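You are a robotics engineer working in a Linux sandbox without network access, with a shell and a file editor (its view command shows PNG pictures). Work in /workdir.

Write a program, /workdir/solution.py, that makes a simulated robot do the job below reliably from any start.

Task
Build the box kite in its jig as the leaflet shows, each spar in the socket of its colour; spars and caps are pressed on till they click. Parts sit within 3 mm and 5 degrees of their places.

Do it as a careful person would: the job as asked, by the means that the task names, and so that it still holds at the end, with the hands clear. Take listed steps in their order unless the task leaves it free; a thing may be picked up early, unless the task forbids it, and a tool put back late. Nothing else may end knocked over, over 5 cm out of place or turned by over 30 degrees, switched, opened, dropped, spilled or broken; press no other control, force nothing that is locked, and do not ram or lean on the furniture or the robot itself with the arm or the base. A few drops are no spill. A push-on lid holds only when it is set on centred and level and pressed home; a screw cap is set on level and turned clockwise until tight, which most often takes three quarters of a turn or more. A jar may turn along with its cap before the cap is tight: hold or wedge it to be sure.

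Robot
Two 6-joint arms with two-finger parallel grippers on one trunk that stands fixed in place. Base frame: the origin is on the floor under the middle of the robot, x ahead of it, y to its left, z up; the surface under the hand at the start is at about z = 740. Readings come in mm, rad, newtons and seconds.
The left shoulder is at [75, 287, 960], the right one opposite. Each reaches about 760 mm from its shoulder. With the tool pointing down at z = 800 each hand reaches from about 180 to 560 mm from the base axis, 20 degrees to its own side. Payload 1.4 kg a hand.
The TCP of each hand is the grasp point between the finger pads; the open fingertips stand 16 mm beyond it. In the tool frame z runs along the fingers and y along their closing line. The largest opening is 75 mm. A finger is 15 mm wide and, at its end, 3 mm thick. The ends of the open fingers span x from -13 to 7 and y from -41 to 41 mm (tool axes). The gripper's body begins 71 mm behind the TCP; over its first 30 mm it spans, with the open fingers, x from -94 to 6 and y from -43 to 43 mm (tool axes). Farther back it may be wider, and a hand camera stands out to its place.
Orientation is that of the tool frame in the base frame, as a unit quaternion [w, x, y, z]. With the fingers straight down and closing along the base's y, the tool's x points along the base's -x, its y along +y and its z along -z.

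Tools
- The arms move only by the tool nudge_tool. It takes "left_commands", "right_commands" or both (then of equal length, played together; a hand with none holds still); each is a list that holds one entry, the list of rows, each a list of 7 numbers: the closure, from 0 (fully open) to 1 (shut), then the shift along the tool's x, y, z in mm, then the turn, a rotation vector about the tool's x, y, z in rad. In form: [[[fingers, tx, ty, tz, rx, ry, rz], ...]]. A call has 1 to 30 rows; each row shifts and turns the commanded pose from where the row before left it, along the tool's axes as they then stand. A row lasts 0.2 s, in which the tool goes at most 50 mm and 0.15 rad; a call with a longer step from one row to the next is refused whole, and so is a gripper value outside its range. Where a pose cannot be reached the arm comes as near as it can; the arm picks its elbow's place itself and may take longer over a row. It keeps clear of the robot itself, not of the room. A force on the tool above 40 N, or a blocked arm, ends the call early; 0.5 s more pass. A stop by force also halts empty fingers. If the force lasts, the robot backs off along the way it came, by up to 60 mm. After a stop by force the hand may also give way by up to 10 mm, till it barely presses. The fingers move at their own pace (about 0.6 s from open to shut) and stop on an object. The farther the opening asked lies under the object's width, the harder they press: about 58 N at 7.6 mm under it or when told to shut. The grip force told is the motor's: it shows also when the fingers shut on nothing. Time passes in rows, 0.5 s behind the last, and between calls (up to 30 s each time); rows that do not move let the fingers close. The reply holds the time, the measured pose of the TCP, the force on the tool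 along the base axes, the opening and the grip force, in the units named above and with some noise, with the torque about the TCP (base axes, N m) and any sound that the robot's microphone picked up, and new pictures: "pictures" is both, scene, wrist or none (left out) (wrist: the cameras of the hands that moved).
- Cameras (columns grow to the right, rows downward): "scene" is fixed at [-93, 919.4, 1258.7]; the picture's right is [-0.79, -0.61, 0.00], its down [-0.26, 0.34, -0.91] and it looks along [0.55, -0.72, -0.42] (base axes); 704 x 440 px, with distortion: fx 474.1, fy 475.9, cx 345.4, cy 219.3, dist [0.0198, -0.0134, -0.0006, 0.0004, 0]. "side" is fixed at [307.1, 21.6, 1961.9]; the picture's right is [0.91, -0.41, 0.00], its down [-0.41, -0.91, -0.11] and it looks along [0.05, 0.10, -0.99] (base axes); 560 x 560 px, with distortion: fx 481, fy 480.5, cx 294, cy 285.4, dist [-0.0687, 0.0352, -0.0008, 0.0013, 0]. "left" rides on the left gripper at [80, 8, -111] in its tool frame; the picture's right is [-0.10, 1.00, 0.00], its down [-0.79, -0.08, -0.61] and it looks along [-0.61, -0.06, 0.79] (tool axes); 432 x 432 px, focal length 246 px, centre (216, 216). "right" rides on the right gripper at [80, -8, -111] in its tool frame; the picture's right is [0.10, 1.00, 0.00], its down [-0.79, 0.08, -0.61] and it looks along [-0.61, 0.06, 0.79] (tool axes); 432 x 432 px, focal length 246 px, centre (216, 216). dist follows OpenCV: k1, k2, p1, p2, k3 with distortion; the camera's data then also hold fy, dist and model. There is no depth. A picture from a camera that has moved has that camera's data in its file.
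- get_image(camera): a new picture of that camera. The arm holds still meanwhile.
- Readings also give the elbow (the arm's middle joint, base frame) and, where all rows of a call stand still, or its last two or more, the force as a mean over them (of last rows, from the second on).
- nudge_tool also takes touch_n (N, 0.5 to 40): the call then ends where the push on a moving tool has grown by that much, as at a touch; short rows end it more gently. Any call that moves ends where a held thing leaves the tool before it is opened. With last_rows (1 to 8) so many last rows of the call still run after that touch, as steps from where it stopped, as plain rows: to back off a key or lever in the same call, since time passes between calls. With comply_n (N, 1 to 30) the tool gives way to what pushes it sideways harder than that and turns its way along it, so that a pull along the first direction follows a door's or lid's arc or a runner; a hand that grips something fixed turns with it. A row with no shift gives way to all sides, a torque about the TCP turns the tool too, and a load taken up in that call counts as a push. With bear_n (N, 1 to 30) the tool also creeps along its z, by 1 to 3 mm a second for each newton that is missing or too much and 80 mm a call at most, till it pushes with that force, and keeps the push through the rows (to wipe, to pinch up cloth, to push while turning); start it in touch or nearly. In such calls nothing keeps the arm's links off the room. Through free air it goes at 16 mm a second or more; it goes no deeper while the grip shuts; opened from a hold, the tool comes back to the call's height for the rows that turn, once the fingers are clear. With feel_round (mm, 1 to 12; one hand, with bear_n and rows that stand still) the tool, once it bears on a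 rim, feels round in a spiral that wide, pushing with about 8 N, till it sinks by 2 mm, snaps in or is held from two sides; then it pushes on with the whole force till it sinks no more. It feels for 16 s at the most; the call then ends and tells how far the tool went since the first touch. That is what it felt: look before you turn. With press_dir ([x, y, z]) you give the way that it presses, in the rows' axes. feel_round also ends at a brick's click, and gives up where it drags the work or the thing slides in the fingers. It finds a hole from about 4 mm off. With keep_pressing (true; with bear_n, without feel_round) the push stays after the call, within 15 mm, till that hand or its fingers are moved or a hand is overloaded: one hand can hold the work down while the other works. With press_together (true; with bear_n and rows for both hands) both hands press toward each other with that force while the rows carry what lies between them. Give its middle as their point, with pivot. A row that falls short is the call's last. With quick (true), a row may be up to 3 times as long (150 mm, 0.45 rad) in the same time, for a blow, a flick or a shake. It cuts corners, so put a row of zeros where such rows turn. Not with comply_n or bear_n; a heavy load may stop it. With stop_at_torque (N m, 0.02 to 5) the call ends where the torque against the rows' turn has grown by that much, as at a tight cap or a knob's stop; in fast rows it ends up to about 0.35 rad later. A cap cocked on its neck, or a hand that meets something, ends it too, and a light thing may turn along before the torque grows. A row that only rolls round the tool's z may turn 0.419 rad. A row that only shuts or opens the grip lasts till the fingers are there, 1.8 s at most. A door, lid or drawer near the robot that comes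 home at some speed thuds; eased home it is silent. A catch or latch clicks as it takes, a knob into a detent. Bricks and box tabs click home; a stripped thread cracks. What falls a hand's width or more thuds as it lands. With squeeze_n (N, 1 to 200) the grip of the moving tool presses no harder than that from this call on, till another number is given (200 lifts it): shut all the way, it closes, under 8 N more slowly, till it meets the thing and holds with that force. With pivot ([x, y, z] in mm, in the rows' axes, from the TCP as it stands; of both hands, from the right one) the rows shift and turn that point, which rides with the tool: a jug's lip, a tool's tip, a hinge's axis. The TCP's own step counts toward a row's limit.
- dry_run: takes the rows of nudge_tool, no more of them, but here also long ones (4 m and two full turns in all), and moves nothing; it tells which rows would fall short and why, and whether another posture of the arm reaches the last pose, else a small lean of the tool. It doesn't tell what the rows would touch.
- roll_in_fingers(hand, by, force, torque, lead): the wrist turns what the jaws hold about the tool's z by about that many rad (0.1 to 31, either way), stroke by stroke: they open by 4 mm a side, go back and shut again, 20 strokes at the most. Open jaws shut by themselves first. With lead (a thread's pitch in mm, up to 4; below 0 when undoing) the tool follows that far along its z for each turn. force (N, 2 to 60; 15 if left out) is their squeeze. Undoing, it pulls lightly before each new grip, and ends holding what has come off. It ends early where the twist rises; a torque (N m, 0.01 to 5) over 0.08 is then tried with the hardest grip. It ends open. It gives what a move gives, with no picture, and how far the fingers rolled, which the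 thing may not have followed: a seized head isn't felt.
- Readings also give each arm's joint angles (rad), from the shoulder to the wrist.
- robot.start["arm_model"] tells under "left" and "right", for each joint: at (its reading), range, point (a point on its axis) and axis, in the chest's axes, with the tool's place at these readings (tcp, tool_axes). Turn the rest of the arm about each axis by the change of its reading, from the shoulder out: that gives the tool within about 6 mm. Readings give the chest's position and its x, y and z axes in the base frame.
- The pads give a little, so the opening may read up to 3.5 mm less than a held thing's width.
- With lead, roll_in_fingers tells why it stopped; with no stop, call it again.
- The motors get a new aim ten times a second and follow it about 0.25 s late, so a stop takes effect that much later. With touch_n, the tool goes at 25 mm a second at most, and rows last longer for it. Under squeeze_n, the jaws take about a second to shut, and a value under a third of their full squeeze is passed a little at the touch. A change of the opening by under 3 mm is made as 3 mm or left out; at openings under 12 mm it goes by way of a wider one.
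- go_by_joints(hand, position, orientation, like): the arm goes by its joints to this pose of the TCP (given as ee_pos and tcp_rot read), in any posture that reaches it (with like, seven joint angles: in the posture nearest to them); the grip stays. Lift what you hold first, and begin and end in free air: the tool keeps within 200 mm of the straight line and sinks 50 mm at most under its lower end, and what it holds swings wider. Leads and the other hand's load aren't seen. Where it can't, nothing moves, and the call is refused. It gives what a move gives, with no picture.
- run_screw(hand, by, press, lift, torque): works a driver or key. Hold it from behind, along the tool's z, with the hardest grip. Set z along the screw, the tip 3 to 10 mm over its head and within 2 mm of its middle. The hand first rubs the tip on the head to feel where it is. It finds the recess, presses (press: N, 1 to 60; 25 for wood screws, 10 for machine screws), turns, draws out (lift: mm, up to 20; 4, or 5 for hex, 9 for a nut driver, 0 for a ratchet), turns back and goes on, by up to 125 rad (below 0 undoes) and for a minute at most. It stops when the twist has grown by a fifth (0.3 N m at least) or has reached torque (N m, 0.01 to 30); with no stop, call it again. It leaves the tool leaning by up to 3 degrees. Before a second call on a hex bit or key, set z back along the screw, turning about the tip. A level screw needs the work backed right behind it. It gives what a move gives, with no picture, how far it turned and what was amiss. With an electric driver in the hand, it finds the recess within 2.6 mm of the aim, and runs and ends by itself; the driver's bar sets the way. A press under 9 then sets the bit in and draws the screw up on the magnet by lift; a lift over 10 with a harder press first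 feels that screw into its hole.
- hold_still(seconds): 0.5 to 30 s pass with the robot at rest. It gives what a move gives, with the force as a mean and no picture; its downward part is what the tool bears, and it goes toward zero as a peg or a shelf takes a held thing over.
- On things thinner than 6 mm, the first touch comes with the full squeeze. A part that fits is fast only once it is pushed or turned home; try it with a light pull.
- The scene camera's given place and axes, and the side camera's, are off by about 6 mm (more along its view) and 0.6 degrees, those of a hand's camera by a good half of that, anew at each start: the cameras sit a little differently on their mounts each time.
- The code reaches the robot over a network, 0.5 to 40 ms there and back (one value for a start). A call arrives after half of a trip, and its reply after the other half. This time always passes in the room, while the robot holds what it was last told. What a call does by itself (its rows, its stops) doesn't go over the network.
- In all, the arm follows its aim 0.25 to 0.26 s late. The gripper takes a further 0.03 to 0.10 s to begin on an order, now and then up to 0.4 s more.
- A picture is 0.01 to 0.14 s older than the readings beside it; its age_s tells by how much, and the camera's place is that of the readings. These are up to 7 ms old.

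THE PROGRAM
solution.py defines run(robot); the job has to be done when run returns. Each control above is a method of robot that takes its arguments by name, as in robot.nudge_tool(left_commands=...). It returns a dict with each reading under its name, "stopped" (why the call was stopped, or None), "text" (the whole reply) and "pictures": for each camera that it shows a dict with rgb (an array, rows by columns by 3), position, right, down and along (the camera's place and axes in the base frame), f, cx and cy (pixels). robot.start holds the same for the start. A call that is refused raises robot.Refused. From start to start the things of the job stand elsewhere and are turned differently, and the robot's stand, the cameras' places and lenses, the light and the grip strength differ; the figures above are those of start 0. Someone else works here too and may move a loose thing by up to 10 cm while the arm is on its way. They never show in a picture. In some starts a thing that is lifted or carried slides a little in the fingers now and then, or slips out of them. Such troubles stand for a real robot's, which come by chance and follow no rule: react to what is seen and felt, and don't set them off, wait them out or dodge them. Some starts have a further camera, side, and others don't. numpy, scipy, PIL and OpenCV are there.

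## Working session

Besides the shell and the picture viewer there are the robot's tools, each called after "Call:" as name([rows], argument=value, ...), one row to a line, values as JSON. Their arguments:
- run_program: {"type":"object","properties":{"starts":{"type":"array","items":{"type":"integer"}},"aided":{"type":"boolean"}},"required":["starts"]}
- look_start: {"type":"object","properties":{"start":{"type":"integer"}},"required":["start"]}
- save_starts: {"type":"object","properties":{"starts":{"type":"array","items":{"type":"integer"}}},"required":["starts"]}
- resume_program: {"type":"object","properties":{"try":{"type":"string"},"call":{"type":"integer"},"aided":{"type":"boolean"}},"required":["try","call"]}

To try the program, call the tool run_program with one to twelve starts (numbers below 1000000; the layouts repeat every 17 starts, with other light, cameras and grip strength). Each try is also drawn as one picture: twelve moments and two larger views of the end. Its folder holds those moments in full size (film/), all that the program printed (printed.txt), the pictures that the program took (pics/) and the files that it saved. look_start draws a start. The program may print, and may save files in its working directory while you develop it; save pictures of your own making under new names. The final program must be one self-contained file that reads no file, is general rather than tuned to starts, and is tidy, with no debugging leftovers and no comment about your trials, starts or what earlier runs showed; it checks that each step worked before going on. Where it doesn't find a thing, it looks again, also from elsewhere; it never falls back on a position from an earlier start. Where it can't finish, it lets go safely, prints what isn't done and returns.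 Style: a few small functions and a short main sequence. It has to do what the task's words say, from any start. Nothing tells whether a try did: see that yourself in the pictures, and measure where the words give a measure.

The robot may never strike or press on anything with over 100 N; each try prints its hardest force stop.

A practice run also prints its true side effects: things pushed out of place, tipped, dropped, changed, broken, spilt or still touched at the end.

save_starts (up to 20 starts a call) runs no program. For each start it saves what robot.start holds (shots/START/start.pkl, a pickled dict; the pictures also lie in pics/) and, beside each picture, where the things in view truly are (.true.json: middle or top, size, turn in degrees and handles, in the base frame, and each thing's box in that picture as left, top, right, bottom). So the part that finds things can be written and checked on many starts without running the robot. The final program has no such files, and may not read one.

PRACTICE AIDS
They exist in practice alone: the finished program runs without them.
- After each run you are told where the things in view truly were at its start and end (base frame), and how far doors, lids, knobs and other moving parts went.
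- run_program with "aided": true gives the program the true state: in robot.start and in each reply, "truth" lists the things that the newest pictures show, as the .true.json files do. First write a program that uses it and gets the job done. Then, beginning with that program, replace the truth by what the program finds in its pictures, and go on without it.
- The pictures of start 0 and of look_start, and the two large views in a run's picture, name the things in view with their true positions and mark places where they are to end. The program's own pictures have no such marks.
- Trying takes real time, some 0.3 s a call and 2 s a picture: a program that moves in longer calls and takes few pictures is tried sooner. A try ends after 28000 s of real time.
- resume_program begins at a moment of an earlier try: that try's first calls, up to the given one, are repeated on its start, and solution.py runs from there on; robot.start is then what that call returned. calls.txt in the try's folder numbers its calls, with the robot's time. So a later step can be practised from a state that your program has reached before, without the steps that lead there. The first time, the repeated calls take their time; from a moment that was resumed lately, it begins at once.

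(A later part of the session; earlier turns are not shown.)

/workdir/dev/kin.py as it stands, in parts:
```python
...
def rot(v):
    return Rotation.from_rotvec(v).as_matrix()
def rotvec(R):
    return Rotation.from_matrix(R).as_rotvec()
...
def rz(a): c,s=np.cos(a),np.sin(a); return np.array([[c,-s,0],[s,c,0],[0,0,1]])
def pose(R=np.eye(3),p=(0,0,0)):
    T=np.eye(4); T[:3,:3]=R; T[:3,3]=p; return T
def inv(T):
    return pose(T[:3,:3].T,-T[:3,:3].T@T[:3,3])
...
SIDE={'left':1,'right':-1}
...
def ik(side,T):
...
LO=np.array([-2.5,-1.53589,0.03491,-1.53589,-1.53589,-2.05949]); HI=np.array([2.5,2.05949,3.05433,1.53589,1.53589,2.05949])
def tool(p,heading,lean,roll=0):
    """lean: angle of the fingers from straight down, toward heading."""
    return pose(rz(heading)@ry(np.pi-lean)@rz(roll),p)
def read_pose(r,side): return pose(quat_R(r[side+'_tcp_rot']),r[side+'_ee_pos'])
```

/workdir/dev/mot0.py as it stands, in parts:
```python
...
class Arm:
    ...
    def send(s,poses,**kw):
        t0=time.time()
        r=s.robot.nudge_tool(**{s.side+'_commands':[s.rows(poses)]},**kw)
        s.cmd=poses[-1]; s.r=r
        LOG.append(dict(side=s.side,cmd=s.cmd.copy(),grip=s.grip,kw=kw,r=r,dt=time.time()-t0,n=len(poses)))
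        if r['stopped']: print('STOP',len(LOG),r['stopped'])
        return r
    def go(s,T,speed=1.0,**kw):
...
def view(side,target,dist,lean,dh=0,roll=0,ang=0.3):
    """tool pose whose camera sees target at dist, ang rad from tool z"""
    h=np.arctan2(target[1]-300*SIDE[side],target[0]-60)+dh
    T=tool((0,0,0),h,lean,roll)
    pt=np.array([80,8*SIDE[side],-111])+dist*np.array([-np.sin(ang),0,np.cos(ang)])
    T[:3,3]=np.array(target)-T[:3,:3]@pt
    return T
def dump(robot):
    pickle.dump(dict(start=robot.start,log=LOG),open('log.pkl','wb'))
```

View /workdir/pics/e1.png

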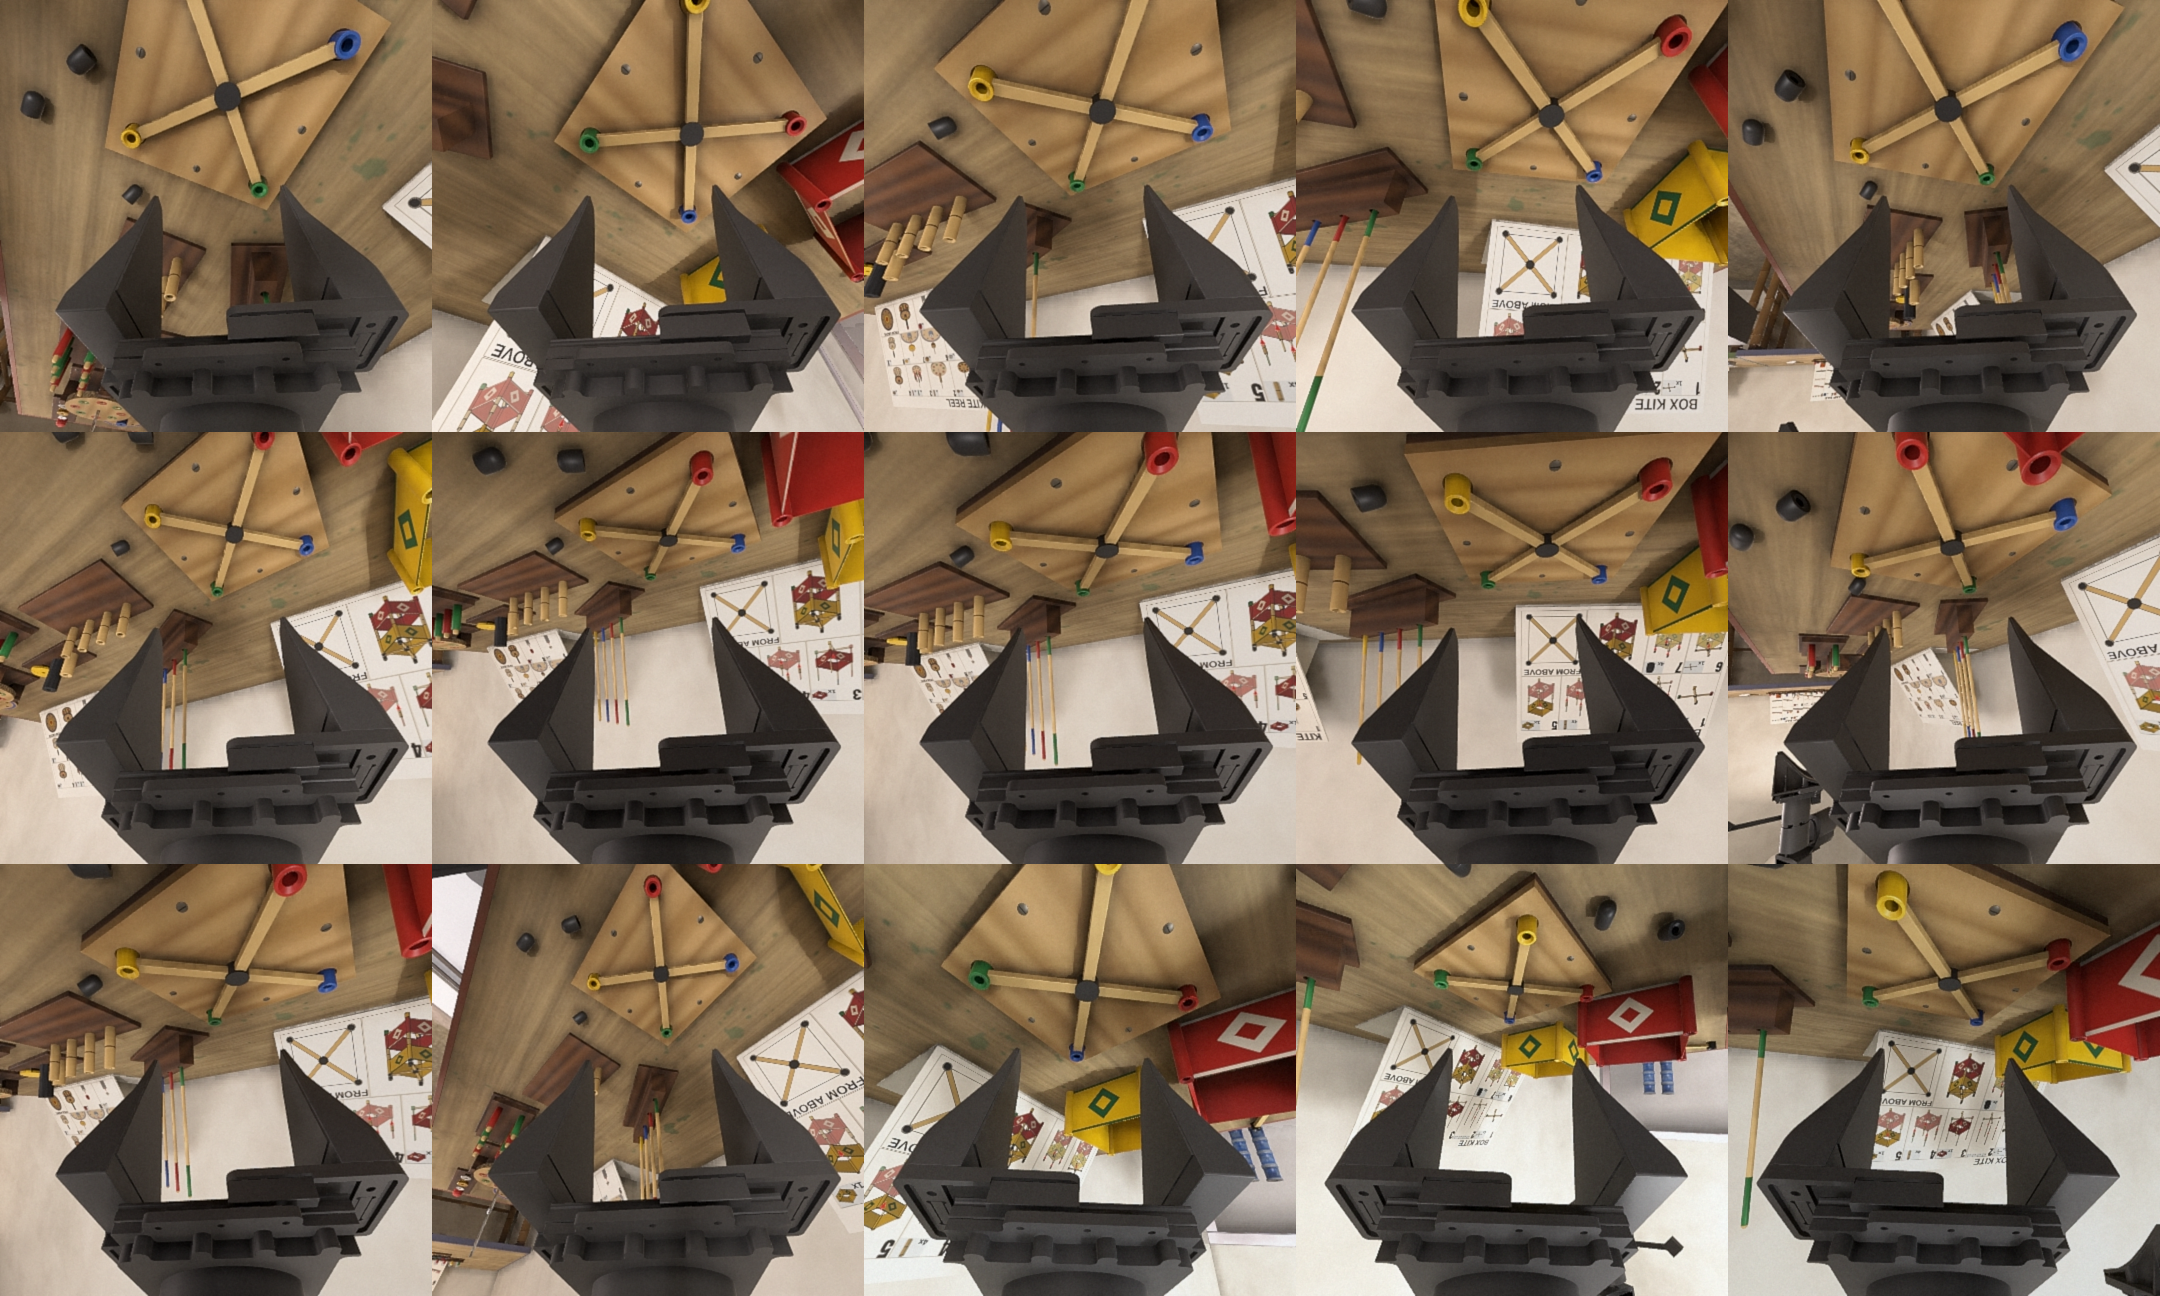

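```bash
cd /workdir/dev && python3 - <<'E'
import pickle
from kin import *
L=pickle.load(open('../runs/003_start0/log.pkl','rb'))['log']
from PIL import Image
ims=[l['r']['pictures'][l['side']]['rgb'] for l in L if l['r'].get('pictures')]
W=Image.new('RGB',(400*4,400*2))
for i,(k,x,y) in enumerate([(0,346,44),(12,290,35),(25,162,38),(11,312,35),(11,68,72),(12,236,112),(5,62,85),(22,308,50)]):
    W.paste(Image.fromarray(ims[k]).crop((x-33,y-33,x+33,y+33)).resize((400,400),Image.BICUBIC).rotate(180),(400*(i%4),400*(i//4)))
W.save('../pics/z.png')
E
```

```text
(no output)
```

View /workdir/pics/z.png

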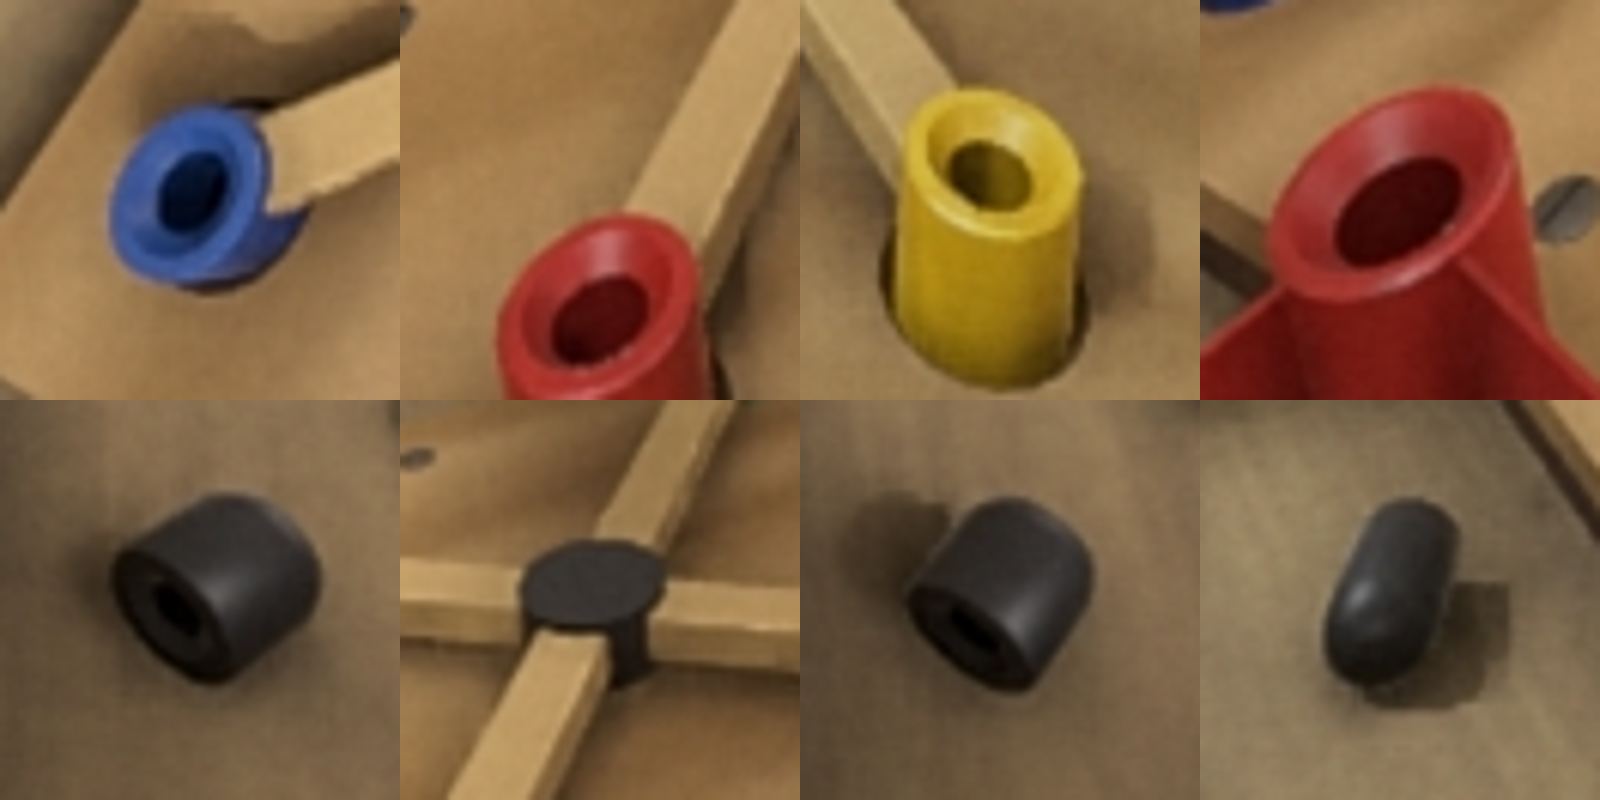

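```bash
cd /workdir/dev && cat > e2.py <<'E'
def run(robot):
    A={s:Arm(robot,s) for s in SIDE}
    park={s:tool((300,430*SIDE[s],1040),0.5*SIDE[s],0.2) for s in SIDE}
    rng=np.random.default_rng(1)
    try:
        for s in SIDE: A[s].go(park[s])
        r=A['left'].go(tool((330,150,1000),-0.5,0.2),pictures='both')
        J=np.array([t for t in r['truth'] if t['name']=='foot cross'][0]['centre']); print(J)
        for side in SIDE:
            a=A[side]
            n=0
            while n<36:
                T=view(side,J,rng.uniform(230,400),rng.uniform(0,.9),rng.uniform(-.6,.6),rng.uniform(-.8,.8),ang=0.33)
                q=ik(side,T)
                if q is None or (q<LO+.05).any() or (q>HI-.05).any() or q[2]>2.6 or T[2,3]<875 or T[1,3]<J[1]-110 and T[0,3]>J[0]-60: continue
                r=a.go(T,pictures='wrist'); n+=1
                if 'out of reach' in r['text']:
                    print('reach'); a.cmd=read_pose(r,side)
            a.go(park[side])
            for g in (0.25,0.5,0.7,0.8,0.9,1.0,0):
                a.grip=g; a.send([a.cmd]*4,pictures='wrist')
    finally:
        dump(robot)
E
cat kin.py mot0.py e2.py > ../solution.py
```

```text
(no output)
```

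Call:
run_program(starts=[0,3,5,8], aided=true)

```text
start 0: the program crashed; ended at 7 s after 3 calls; force stops 0; side effects: none; picture: runs/004_start0/film.png
truly, at the start (base frame, mm): spacer tube middle [444.0, -102.0, 778.0], turned -95.0 degrees; spacer tube middle [441.0, -145.0, 778.0], turned -95.0 degrees; spacer tube middle [437.0, -189.0, 778.0], turned -95.0 degrees; spacer tube middle [434.0, -233.0, 778.0], turned -95.0 degrees; red sail cell middle [329.0, 305.0, 777.0], turned -99.0 degrees; yellow sail cell middle [519.0, 346.0, 777.0], turned -92.0 degrees; head cross middle [321.0, 513.0, 748.0], turned 114.0 degrees; red long spar middle [572.0, -100.0, 876.0], turned -66.0 degrees; end cap middle [261.0, 37.0, 748.0], turned 165.0 degrees; yellow long spar middle [608.0, -181.0, 876.0], turned -66.0 degrees; end cap middle [298.0, 88.0, 748.0], turned 56.0 degrees; green long spar middle [554.0, -60.0, 876.0], turned -66.0 degrees; end cap middle [366.0, -19.0, 749.0], turned 63.0 degrees; blue long spar middle [590.0, -140.0, 876.0], turned -66.0 degrees; end cap middle [258.0, 141.0, 749.0], turned 45.0 degrees; red rung middle [326.0, -448.0, 782.0], turned -90.0 degrees
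truly, at the end (base frame, mm): spacer tube middle [444.0, -102.0, 778.0], turned -95.0 degrees; spacer tube middle [441.0, -145.0, 778.0], turned -95.0 degrees; spacer tube middle [437.0, -189.0, 778.0], turned -95.0 degrees; spacer tube middle [434.0, -233.0, 778.0], turned -95.0 degrees; red sail cell middle [329.0, 305.0, 777.0], turned -99.0 degrees; yellow sail cell middle [519.0, 346.0, 777.0], turned -92.0 degrees; head cross middle [321.0, 513.0, 748.0], turned 114.0 degrees; red long spar middle [572.0, -100.0, 876.0], turned -66.0 degrees; end cap middle [261.0, 37.0, 748.0], turned 165.0 degrees; yellow long spar middle [608.0, -181.0, 876.0], turned -66.0 degrees; end cap middle [298.0, 88.0, 748.0], turned 56.0 degrees; green long spar middle [554.0, -60.0, 876.0], turned -66.0 degrees; end cap middle [366.0, -19.0, 749.0], turned 63.0 degrees; blue long spar middle [590.0, -140.0, 876.0], turned -66.0 degrees; end cap middle [258.0, 141.0, 749.0], turned 45.0 degrees; red rung middle [326.0, -448.0, 782.0], turned -90.0 degrees
Traceback (most recent call last):
  File "solution.py", line 107, in run
    J=np.array([t for t in r['truth'] if t['name']=='foot cross'][0]['centre']); print(J)
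               ~~~~~~~~~~~~~~~~~~~~~~~~~~~~~~~~~~~~~~~~~~~~~~~~~~^^^
IndexError: list index out of range

start 3: the program crashed; ended at 8 s after 3 calls; force stops 0; side effects: none; picture: runs/004_start3/film.png
truly, at the start (base frame, mm): spacer tube middle [477.0, -102.0, 778.0], turned -103.0 degrees; spacer tube middle [467.0, -144.0, 778.0], turned -103.0 degrees; spacer tube middle [457.0, -187.0, 778.0], turned -103.0 degrees; spacer tube middle [447.0, -230.0, 778.0], turned -103.0 degrees; red sail cell middle [328.0, 279.0, 777.0], turned -94.0 degrees; yellow sail cell middle [511.0, 267.0, 777.0], turned 178.0 degrees; head cross middle [407.0, 457.0, 748.0], turned -174.0 degrees; red long spar middle [608.0, -109.0, 876.0], turned -64.0 degrees; end cap middle [304.0, 131.0, 748.0], turned 52.0 degrees; yellow long spar middle [647.0, -187.0, 876.0], turned -64.0 degrees; end cap middle [301.0, -290.0, 749.0], turned -61.0 degrees; green long spar middle [588.0, -69.0, 876.0], turned -64.0 degrees; end cap middle [218.0, -191.0, 749.0], turned 129.0 degrees; blue long spar middle [627.0, -148.0, 876.0], turned -64.0 degrees; end cap middle [328.0, -250.0, 749.0], turned -81.0 degrees; parts board middle [435.0, -159.0, 752.0], turned -103.0 degrees
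truly, at the end (base frame, mm): spacer tube middle [477.0, -102.0, 778.0], turned -103.0 degrees; spacer tube middle [467.0, -144.0, 778.0], turned -103.0 degrees; spacer tube middle [457.0, -187.0, 778.0], turned -103.0 degrees; spacer tube middle [447.0, -230.0, 778.0], turned -103.0 degrees; red sail cell middle [328.0, 279.0, 777.0], turned -94.0 degrees; yellow sail cell middle [511.0, 267.0, 777.0], turned 178.0 degrees; head cross middle [407.0, 457.0, 748.0], turned -174.0 degrees; red long spar middle [608.0, -109.0, 876.0], turned -64.0 degrees; end cap middle [304.0, 131.0, 748.0], turned 52.0 degrees; yellow long spar middle [647.0, -187.0, 876.0], turned -64.0 degrees; end cap middle [301.0, -290.0, 749.0], turned -61.0 degrees; green long spar middle [588.0, -69.0, 876.0], turned -64.0 degrees; end cap middle [218.0, -191.0, 749.0], turned 129.0 degrees; blue long spar middle [627.0, -148.0, 876.0], turned -64.0 degrees; end cap middle [328.0, -250.0, 749.0], turned -81.0 degrees; green rung middle [326.0, -414.0, 782.0], turned -90.0 degrees
Traceback (most recent call last):
  File "solution.py", line 107, in run
    J=np.array([t for t in r['truth'] if t['name']=='foot cross'][0]['centre']); print(J)
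               ~~~~~~~~~~~~~~~~~~~~~~~~~~~~~~~~~~~~~~~~~~~~~~~~~~^^^
IndexError: list index out of range

start 5: the program crashed; ended at 8 s after 3 calls; force stops 0; side effects: none; picture: runs/004_start5/film.png
truly, at the start (base frame, mm): spacer tube middle [433.0, -131.0, 778.0], turned -84.0 degrees; spacer tube middle [438.0, -175.0, 778.0], turned -84.0 degrees; spacer tube middle [443.0, -219.0, 778.0], turned -84.0 degrees; spacer tube middle [447.0, -263.0, 778.0], turned -84.0 degrees; red sail cell middle [353.0, 270.0, 777.0], turned 91.0 degrees; yellow sail cell middle [537.0, 264.0, 777.0], turned -174.0 degrees; head cross middle [499.0, 457.0, 748.0], turned -179.0 degrees; red long spar middle [642.0, -79.0, 876.0], turned -104.0 degrees; end cap middle [283.0, -129.0, 748.0], turned 121.0 degrees; yellow long spar middle [620.0, -164.0, 876.0], turned -104.0 degrees; end cap middle [339.0, 58.0, 749.0], turned 64.0 degrees; green long spar middle [652.0, -36.0, 876.0], turned -104.0 degrees; end cap middle [534.0, -249.0, 749.0], turned -92.0 degrees; blue long spar middle [631.0, -121.0, 876.0], turned -104.0 degrees; end cap middle [288.0, 18.0, 748.0], turned -137.0 degrees; red rung middle [376.0, -498.0, 782.0], turned -90.0 degrees
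truly, at the end (base frame, mm): spacer tube middle [433.0, -131.0, 778.0], turned -84.0 degrees; spacer tube middle [438.0, -175.0, 778.0], turned -84.0 degrees; spacer tube middle [443.0, -219.0, 778.0], turned -84.0 degrees; spacer tube middle [447.0, -263.0, 778.0], turned -84.0 degrees; red sail cell middle [353.0, 270.0, 777.0], turned 91.0 degrees; yellow sail cell middle [537.0, 264.0, 777.0], turned -174.0 degrees; head cross middle [499.0, 457.0, 748.0], turned -179.0 degrees; red long spar middle [642.0, -79.0, 876.0], turned -104.0 degrees; end cap middle [283.0, -129.0, 748.0], turned 121.0 degrees; yellow long spar middle [620.0, -164.0, 876.0], turned -104.0 degrees; end cap middle [339.0, 58.0, 749.0], turned 64.0 degrees; green long spar middle [652.0, -36.0, 876.0], turned -104.0 degrees; end cap middle [534.0, -249.0, 749.0], turned -92.0 degrees; blue long spar middle [631.0, -121.0, 876.0], turned -104.0 degrees; end cap middle [288.0, 18.0, 748.0], turned -137.0 degrees; green rung middle [376.0, -414.0, 782.0], turned -90.0 degrees
Traceback (most recent call last):
  File "solution.py", line 107, in run
    J=np.array([t for t in r['truth'] if t['name']=='foot cross'][0]['centre']); print(J)
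               ~~~~~~~~~~~~~~~~~~~~~~~~~~~~~~~~~~~~~~~~~~~~~~~~~~^^^
IndexError: list index out of range

start 8: the program crashed; ended at 8 s after 3 calls; force stops 0; side effects: none; picture: runs/004_start8/film.png
truly, at the start (base frame, mm): spacer tube middle [427.0, -122.0, 778.0], turned -90.0 degrees; spacer tube middle [427.0, -166.0, 778.0], turned -90.0 degrees; spacer tube middle [427.0, -210.0, 778.0], turned -90.0 degrees; spacer tube middle [426.0, -254.0, 778.0], turned -90.0 degrees; red sail cell middle [373.0, 267.0, 777.0], turned -177.0 degrees; yellow sail cell middle [564.0, 273.0, 777.0], turned 175.0 degrees; head cross middle [440.0, 465.0, 748.0], turned 166.0 degrees; red long spar middle [527.0, -182.0, 876.0], turned -92.0 degrees; end cap middle [344.0, -10.0, 749.0], turned -131.0 degrees; yellow long spar middle [523.0, -270.0, 876.0], turned -92.0 degrees; end cap middle [624.0, 76.0, 748.0], turned 176.0 degrees; green long spar middle [529.0, -138.0, 876.0], turned -92.0 degrees; end cap middle [300.0, -260.0, 748.0], turned -127.0 degrees; blue long spar middle [525.0, -226.0, 876.0], turned -92.0 degrees; end cap middle [304.0, -80.0, 749.0], turned -145.0 degrees; red rung middle [376.0, -498.0, 782.0], turned -90.0 degrees
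truly, at the end (base frame, mm): spacer tube middle [427.0, -122.0, 778.0], turned -90.0 degrees; spacer tube middle [427.0, -166.0, 778.0], turned -90.0 degrees; spacer tube middle [427.0, -210.0, 778.0], turned -90.0 degrees; spacer tube middle [426.0, -254.0, 778.0], turned -90.0 degrees; red sail cell middle [373.0, 267.0, 777.0], turned -177.0 degrees; yellow sail cell middle [564.0, 273.0, 777.0], turned 175.0 degrees; head cross middle [440.0, 465.0, 748.0], turned 166.0 degrees; red long spar middle [527.0, -182.0, 876.0], turned -92.0 degrees; end cap middle [344.0, -10.0, 749.0], turned -131.0 degrees; yellow long spar middle [523.0, -270.0, 876.0], turned -92.0 degrees; end cap middle [624.0, 76.0, 748.0], turned 176.0 degrees; green long spar middle [529.0, -138.0, 876.0], turned -92.0 degrees; end cap middle [300.0, -260.0, 748.0], turned -127.0 degrees; blue long spar middle [525.0, -226.0, 876.0], turned -92.0 degrees; end cap middle [304.0, -80.0, 749.0], turned -145.0 degrees; green rung middle [376.0, -414.0, 782.0], turned -90.0 degrees
Traceback (most recent call last):
  File "solution.py", line 107, in run
    J=np.array([t for t in r['truth'] if t['name']=='foot cross'][0]['centre']); print(J)
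               ~~~~~~~~~~~~~~~~~~~~~~~~~~~~~~~~~~~~~~~~~~~~~~~~~~^^^
IndexError: list index out of range
```

```bash
cd /workdir/dev && cat > vis0.py <<'E'
import cv2, itertools
def cam_pose(p): return pose(np.array([p['right'],p['down'],p['along']]).T,p['position'])
def masks(rgb):
    f=cv2.GaussianBlur(rgb,(0,0),0.7).astype(np.float32)
    R,G,B=f[...,0],f[...,1],f[...,2]
    return dict(red=(R>1.9*G)&(R>1.9*B)&(R>60),green=(G>1.3*R)&(G>1.15*B)&(G>35),blue=(B>1.4*R)&(B>1.2*G)&(B>50),yellow=(G>2.2*B)&(G>0.68*R)&(R>G)&(R>70))
def blobs(m,lo=12,hi=2500):
    n,l,st,c=cv2.connectedComponentsWithStats(m.astype(np.uint8))
    return [c[i] for i in range(1,n) if lo<=st[i,4]<=hi]
def ground(C,uv,z):
    v=C[:3,:3]@np.array([(uv[0]-215.5)/245.6,(uv[1]-215.5)/245.6,1]); return C[:3,3]+v*(z-C[2,3])/v[2]
SQ=np.array([[-1,1],[1,1],[1,-1],[-1,-1.]])*65
def find_jig(p):
    C=cam_pose(p);M=masks(p['rgb']);best=None
    B=[[(b,ground(C,b,765)[:2]) for b in blobs(M[c])] for c in ('red','blue','green','yellow')]
    for c in itertools.product(*B):
        P=np.array([x[1] for x in c]);z=(P-P.mean(0))@[1,1j];w=SQ@[1,1j]
        k=(z*w.conj()).sum();k/=abs(k);e=abs(z-k*w).max()
        if best is None or e<best[0]: best=(e,P.mean(0),np.angle(k),np.array([x[0] for x in c]))
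    return best
E
python3 - <<'E'
s=open('e2.py').read()
s=s.replace("r=A['left'].go(tool((330,150,1000),-0.5,0.2),pictures='both')","r=A['left'].go(tool((370,150,1000),-0.5,0.35),pictures='both')")
s=s.replace("J=np.array([t for t in r['truth'] if t['name']=='foot cross'][0]['centre']); print(J)","b=find_jig(r['pictures']['left']); J=np.array([*b[1],760]); print(b[:3])")
open('e2.py','w').write(s)
E
cat kin.py mot0.py vis0.py e2.py > ../solution.py
```

```text
(no output)
```

Call:
run_program(starts=[0,3,5], aided=true)

```text
start 0: the program ran to its end; ended at 201 s after 91 calls; force stops 0; side effects: none; picture: runs/005_start0/film.png
truly, at the start (base frame, mm): spacer tube middle [444.0, -102.0, 778.0], turned -95.0 degrees; spacer tube middle [441.0, -145.0, 778.0], turned -95.0 degrees; spacer tube middle [437.0, -189.0, 778.0], turned -95.0 degrees; spacer tube middle [434.0, -233.0, 778.0], turned -95.0 degrees; red sail cell middle [329.0, 305.0, 777.0], turned -99.0 degrees; yellow sail cell middle [519.0, 346.0, 777.0], turned -92.0 degrees; head cross middle [321.0, 513.0, 748.0], turned 114.0 degrees; red long spar middle [572.0, -100.0, 876.0], turned -66.0 degrees; end cap middle [261.0, 37.0, 748.0], turned 165.0 degrees; yellow long spar middle [608.0, -181.0, 876.0], turned -66.0 degrees; end cap middle [298.0, 88.0, 748.0], turned 56.0 degrees; green long spar middle [554.0, -60.0, 876.0], turned -66.0 degrees; end cap middle [366.0, -19.0, 749.0], turned 63.0 degrees; blue long spar middle [590.0, -140.0, 876.0], turned -66.0 degrees; end cap middle [258.0, 141.0, 749.0], turned 45.0 degrees; red rung middle [326.0, -448.0, 782.0], turned -90.0 degrees
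truly, at the end (base frame, mm): spacer tube middle [444.0, -102.0, 778.0], turned -95.0 degrees; spacer tube middle [441.0, -145.0, 778.0], turned -95.0 degrees; spacer tube middle [437.0, -189.0, 778.0], turned -95.0 degrees; spacer tube middle [434.0, -233.0, 778.0], turned -95.0 degrees; red sail cell middle [329.0, 305.0, 777.0], turned -99.0 degrees; yellow sail cell middle [519.0, 346.0, 777.0], turned -92.0 degrees; head cross middle [321.0, 513.0, 748.0], turned 114.0 degrees; red long spar middle [572.0, -100.0, 876.0], turned -66.0 degrees; end cap middle [261.0, 37.0, 748.0], turned 165.0 degrees; yellow long spar middle [608.0, -181.0, 876.0], turned -66.0 degrees; end cap middle [298.0, 88.0, 748.0], turned 56.0 degrees; green long spar middle [554.0, -60.0, 876.0], turned -66.0 degrees; end cap middle [366.0, -19.0, 749.0], turned 63.0 degrees; blue long spar middle [590.0, -140.0, 876.0], turned -66.0 degrees; end cap middle [258.0, 141.0, 749.0], turned 45.0 degrees; red rung middle [326.0, -448.0, 782.0], turned -90.0 degrees
(np.float64(37.56100383706945), array([426.86084785, 139.28775983]), np.float64(-0.2260246256879596))

start 3: the program ran to its end; ended at 210 s after 91 calls; force stops 0; side effects: none; picture: runs/005_start3/film.png
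truly, at the start (base frame, mm): spacer tube middle [477.0, -102.0, 778.0], turned -103.0 degrees; spacer tube middle [467.0, -144.0, 778.0], turned -103.0 degrees; spacer tube middle [457.0, -187.0, 778.0], turned -103.0 degrees; spacer tube middle [447.0, -230.0, 778.0], turned -103.0 degrees; red sail cell middle [328.0, 279.0, 777.0], turned -94.0 degrees; yellow sail cell middle [511.0, 267.0, 777.0], turned 178.0 degrees; head cross middle [407.0, 457.0, 748.0], turned -174.0 degrees; red long spar middle [608.0, -109.0, 876.0], turned -64.0 degrees; end cap middle [304.0, 131.0, 748.0], turned 52.0 degrees; yellow long spar middle [647.0, -187.0, 876.0], turned -64.0 degrees; end cap middle [301.0, -290.0, 749.0], turned -61.0 degrees; green long spar middle [588.0, -69.0, 876.0], turned -64.0 degrees; end cap middle [218.0, -191.0, 749.0], turned 129.0 degrees; blue long spar middle [627.0, -148.0, 876.0], turned -64.0 degrees; end cap middle [328.0, -250.0, 749.0], turned -81.0 degrees; parts board middle [435.0, -159.0, 752.0], turned -103.0 degrees
truly, at the end (base frame, mm): spacer tube middle [477.0, -102.0, 778.0], turned -103.0 degrees; spacer tube middle [467.0, -144.0, 778.0], turned -103.0 degrees; spacer tube middle [457.0, -187.0, 778.0], turned -103.0 degrees; spacer tube middle [447.0, -230.0, 778.0], turned -103.0 degrees; red sail cell middle [328.0, 279.0, 777.0], turned -94.0 degrees; yellow sail cell middle [511.0, 267.0, 777.0], turned 178.0 degrees; head cross middle [407.0, 457.0, 748.0], turned -174.0 degrees; red long spar middle [608.0, -109.0, 876.0], turned -64.0 degrees; end cap middle [304.0, 131.0, 748.0], turned 52.0 degrees; yellow long spar middle [647.0, -187.0, 876.0], turned -64.0 degrees; end cap middle [301.0, -290.0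, 749.0], turned -61.0 degrees; green long spar middle [588.0, -69.0, 876.0], turned -64.0 degrees; end cap middle [218.0, -191.0, 749.0], turned 129.0 degrees; blue long spar middle [627.0, -148.0, 876.0], turned -64.0 degrees; end cap middle [328.0, -250.0, 749.0], turned -81.0 degrees; green rung middle [326.0, -414.0, 782.0], turned -90.0 degrees
(np.float64(11.710831752845237), array([434.60639946,  44.39306459]), np.float64(0.006939601457329095))

start 5: the program ran to its end; ended at 208 s after 91 calls; force stops 0; side effects: none; picture: runs/005_start5/film.png
truly, at the start (base frame, mm): spacer tube middle [433.0, -131.0, 778.0], turned -84.0 degrees; spacer tube middle [438.0, -175.0, 778.0], turned -84.0 degrees; spacer tube middle [443.0, -219.0, 778.0], turned -84.0 degrees; spacer tube middle [447.0, -263.0, 778.0], turned -84.0 degrees; red sail cell middle [353.0, 270.0, 777.0], turned 91.0 degrees; yellow sail cell middle [537.0, 264.0, 777.0], turned -174.0 degrees; head cross middle [499.0, 457.0, 748.0], turned -179.0 degrees; red long spar middle [642.0, -79.0, 876.0], turned -104.0 degrees; end cap middle [283.0, -129.0, 748.0], turned 121.0 degrees; yellow long spar middle [620.0, -164.0, 876.0], turned -104.0 degrees; end cap middle [339.0, 58.0, 749.0], turned 64.0 degrees; green long spar middle [652.0, -36.0, 876.0], turned -104.0 degrees; end cap middle [534.0, -249.0, 749.0], turned -92.0 degrees; blue long spar middle [631.0, -121.0, 876.0], turned -104.0 degrees; end cap middle [288.0, 18.0, 748.0], turned -137.0 degrees; red rung middle [376.0, -498.0, 782.0], turned -90.0 degrees
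truly, at the end (base frame, mm): spacer tube middle [433.0, -131.0, 778.0], turned -84.0 degrees; spacer tube middle [438.0, -175.0, 778.0], turned -84.0 degrees; spacer tube middle [443.0, -219.0, 778.0], turned -84.0 degrees; spacer tube middle [447.0, -263.0, 778.0], turned -84.0 degrees; red sail cell middle [353.0, 270.0, 777.0], turned 91.0 degrees; yellow sail cell middle [537.0, 264.0, 777.0], turned -174.0 degrees; head cross middle [499.0, 457.0, 748.0], turned -179.0 degrees; red long spar middle [642.0, -79.0, 876.0], turned -104.0 degrees; end cap middle [283.0, -129.0, 748.0], turned 121.0 degrees; yellow long spar middle [620.0, -164.0, 876.0], turned -104.0 degrees; end cap middle [339.0, 58.0, 749.0], turned 64.0 degrees; green long spar middle [652.0, -36.0, 876.0], turned -104.0 degrees; end cap middle [534.0, -249.0, 749.0], turned -92.0 degrees; blue long spar middle [631.0, -121.0, 876.0], turned -104.0 degrees; end cap middle [288.0, 18.0, 748.0], turned -137.0 degrees; green rung middle [376.0, -414.0, 782.0], turned -90.0 degrees
(np.float64(3.1458667233350495), array([457.50533176,  74.82411707]), np.float64(-0.05355342612001491))
```

```bash
cd /workdir/dev && cat > edge0.py <<'E'
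from kin import *
import cv2
F0=245.6;C0=215.5
class Shape:
    def __init__(s): s.rods=[];s.boxes=[];s.balls=[]
    def rod(s,x,y,z0,z1,r,mat,ends=(1,1)): s.rods.append((x,y,z0,z1,r,mat,ends)); return s
    def box(s,c,half,yaw,mat): s.boxes.append((np.array(c,float),np.array(half,float),rz(yaw),mat)); return s
    def outline(s,eye,step=2.0):
        P=[];T=[];N=[];M=[]
        def add(p,t,n,m):
            P.append(p);T.append(np.broadcast_to(t,p.shape));N.append(np.broadcast_to(n,p.shape));M.extend([m]*len(p))
        for k,(x,y,z0,z1,r,mat,ends) in enumerate(s.rods):
            d=eye[:2]-(x,y);D=np.hypot(*d);a0=np.arctan2(d[1],d[0]);h=np.arccos(min(1,r/D))
            if h>0:
                z=np.linspace(z0+1,z1-1,max(2,int((z1-z0)/step)))
                for a in (a0-h,a0+h):
                    n=np.array([np.cos(a),np.sin(a),0]);add(np.array([x,y,0])+r*n+z[:,None]*[0,0,1],[0,0,1.],n,(mat,'r',k,0))
            for use,z,sg in zip(ends,(z0,z1),(-1,1)):
                if not use: continue
                a=a0+(np.linspace(h,2*np.pi-h,18) if (eye[2]-z)*sg>0 else np.linspace(-h,h,18))[1:-1]
                n=np.c_[np.cos(a),np.sin(a),0*a]
                add(np.array([x,y,z])+r*n,np.c_[-n[:,1],n[:,0],0*a],n+[0,0,sg],(mat,'r',k,sg))
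        for k,(c,half,R,mat) in enumerate(s.boxes):
            e=R.T@(eye-c)
            for i,j,l in ((0,1,2),(1,2,0),(2,0,1)):
                if half[l]<15: continue
                for si in(-1,1):
                    for sj in(-1,1):
                        if (e[i]*si>half[i])!=(e[j]*sj>half[j]):
                            t=np.linspace(-half[l]+2,half[l]-2,int(half[l]/step))
                            add(c+R[:,i]*si*half[i]+R[:,j]*sj*half[j]+t[:,None]*R[:,l],R[:,l],R[:,i]*si+R[:,j]*sj,(mat,'b',k,si if i==2 else sj))
        return np.vstack(P),np.vstack(T),np.vstack(N),M
    def hides(s,eye,P,grow=-0.15):
        V=P-eye;out=np.zeros(len(P),bool)
        V=np.where(abs(V)<1e-9,1e-9,V)
        for x,y,z0,z1,r,*_ in s.rods:
            o=eye[:2]-(x,y);a=(V[:,:2]**2).sum(1);b=V[:,:2]@o/a;dd=b*b-(o@o-(r+grow)**2)/a;q=np.sqrt(np.maximum(dd,0))
            ta,tb=(z0-grow-eye[2])/V[:,2],(z1+grow-eye[2])/V[:,2]
            out|=(dd>0)&(np.maximum(np.maximum(-b-q,np.minimum(ta,tb)),0)<np.minimum(np.minimum(-b+q,np.maximum(ta,tb)),1))
        for c,half,R,_ in s.boxes:
            o=R.T@(eye-c);W=V@R;ta,tb=(-half-grow-o)/W,(half+grow-o)/W
            out|=np.maximum(np.minimum(ta,tb).max(1),0)<np.minimum(np.maximum(ta,tb).min(1),1)
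        return out
def apply(T,P): return P@T[:3,:3].T+T[:3,3]
def proj(X,f=F0): return X[...,:2]/X[...,2:]*f+C0
def lab(rgb): return cv2.cvtColor(rgb.astype(np.float32)/255,cv2.COLOR_RGB2Lab)
def search(img,uv,n,reach):
    s=np.arange(-reach-1.5,reach+1.51,0.5);t=np.c_[-n[:,1],n[:,0]]
    prof=0
    for k in(-1,0,1):
        X=(uv[:,None]+k*t[:,None]+s[None,:,None]*n[:,None]).astype(np.float32)
        prof=prof+cv2.remap(img,X[...,0],X[...,1],cv2.INTER_CUBIC)/3
    g=np.linalg.norm((prof[:,4:]+prof[:,3:-1]-prof[:,1:-3]-prof[:,:-4])*[0.6,1,1],axis=2)/2;s=s[2:-2]
    pk=(g[:,1:-1]>=g[:,2:])&(g[:,1:-1]>g[:,:-2])
    sc=pk*g[:,1:-1]*np.exp(-0.5*(s[1:-1]/reach)**2)
    i=sc.argmax(1)+1;r=np.arange(len(i));a,b,c=g[r,i-1],g[r,i],g[r,i+1]
    return s[i]+0.25*(a-c)/np.minimum(a-2*b+c,-1e-6),np.where(sc.max(1)>0,b,0)
GM={}
def gmask(side):
    if side not in GM:
        m=np.zeros((432,432),np.uint8)
        P=np.array([[70,432],[70,350],[35,305],[140,180],[175,180],[175,310],[210,290],[265,290],[265,165],[295,165],[432,290],[380,432]])
        if side=='right': P[:,0]=432-P[:,0]
        cv2.fillPoly(m,[P],1);GM[side]=m>0
    return GM[side]
def measure(img,side,shape,CO,reach,f=F0):
    eye=inv(CO)[:3,3];P,T,N,M=shape.outline(eye)
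    X=apply(CO,P);uv=proj(X,f);t=proj(apply(CO,P+0.1*T),f)-uv;t/=np.linalg.norm(t,axis=1)[:,None];n=np.c_[t[:,1],-t[:,0]]
    n*=np.sign(((proj(apply(CO,P+0.1*N),f)-uv)*n).sum(1))[:,None]
    ok=(uv>4).all(1)&(uv<427).all(1)&~shape.hides(eye,P)
    ok[ok]&=~gmask(side)[uv[ok,1].astype(int),uv[ok,0].astype(int)]
    idx=np.flatnonzero(ok)
    d,g=search(img,uv[idx],n[idx],reach)
    k=g>3;idx=idx[k]
    return idx,P[idx],uv[idx]+d[k,None]*n[idx],n[idx],np.minimum(g[k]/10,1),[M[i] for i in idx]
def step(x): return pose(rot(x[3:]),x[:3])
def refine(img,side,shape,CO,f=F0,reaches=(6,4,3,2,1.5)):
    for reach in reaches:
        idx,P,q,n,w,M=measure(img,side,shape,CO,reach,f)
        for it in range(4):
            X=apply(CO,P);r=((proj(X,f)-q)*n).sum(1)
            G=np.c_[n*f/X[:,2:],-(n*X[:,:2]).sum(1)*f/X[:,2]**2]@CO[:3,:3]
            J=np.c_[G,np.cross(P,G)];W=w/(1+(r/(0.25*reach))**2)
            CO=CO@step(np.linalg.solve(J.T@(J*W[:,None])+1e-3*np.eye(6),-J.T@(W*r)))
    return CO,r,M
def draw(rgb,shape,CO,z=3,f=F0):
    eye=inv(CO)[:3,3];P=shape.outline(eye)[0];P=P[~shape.hides(eye,P)]
    im=cv2.resize(rgb,None,fx=z,fy=z,interpolation=cv2.INTER_CUBIC)
    for u in proj(apply(CO,P),f): cv2.circle(im,tuple(int(round(v)) for v in (u+.5)*z-.5),0,(0,255,255),-1)
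    return im
def foot(g):
    a,r,hr,hz,bw,bz0,bz1,B,Bz=g[:9]
    s=Shape()
    for (x,y),c in zip([[-1,1],[1,1],[1,-1],[-1,-1]],('red','blue','green','yellow')): s.rod(a*x,a*y,-14,0,r,c,(0,1))
    s.rod(0,0,hz-6,hz,hr,'black',(0,1))
    for yaw in(np.pi/4,-np.pi/4): s.box((0,0,(bz0+bz1)/2),(82,bw,(bz1-bz0)/2),yaw,'wood')
    s.box((0,0,Bz),(B,B,0.01),0,'board')
    return s
E
cat > a2.py <<'E'
from edge0 import *
import pickle,sys
exec(open('vis0.py').read())
from PIL import Image
np.set_printoptions(precision=2,suppress=True,linewidth=220)
g=[65,8.5,9,-2,4,-12,-4,87,-18]
S=foot(g);OUT={}
for st in (0,3,5):
    L=pickle.load(open(f'../runs/005_start{st}/log.pkl','rb'))['log']
    out=[]
    for i,l in enumerate(L):
        s=l['side'];p=l['r'].get('pictures',{}).get(s)
        if p is None or abs(l['cmd'][1,3])>400: continue
        b=find_jig(p)
        if b is None or b[0]>22: continue
        K=np.array([[F0,0,C0],[0,F0,C0],[0,0,1]])
        CO=inv(cam_pose(p))@pose(rz(b[2]),(*b[1],770))
        ok,rv,tv=cv2.solvePnP(np.c_[SQ,np.full(4,-6.)],b[3],K,None,rotvec(CO[:3,:3]).reshape(3,1).copy(),CO[:3,3].reshape(3,1).copy(),True)
        CO=pose(rot(rv[:,0]),tv[:,0])
        CO,r,M=refine(lab(p['rgb']),s,S,CO)
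        if np.median(abs(r))<0.6: out.append((i,CO))
        if st==0 and i==8: Image.fromarray(draw(p['rgb'],S,CO,4)[:900]).save('../pics/z.png')
    print(st,len(out));OUT[st]=out
pickle.dump(OUT,open('a2.pkl','wb'))
E
python3 a2.py
```

```text
0 66
3 62
5 71
```

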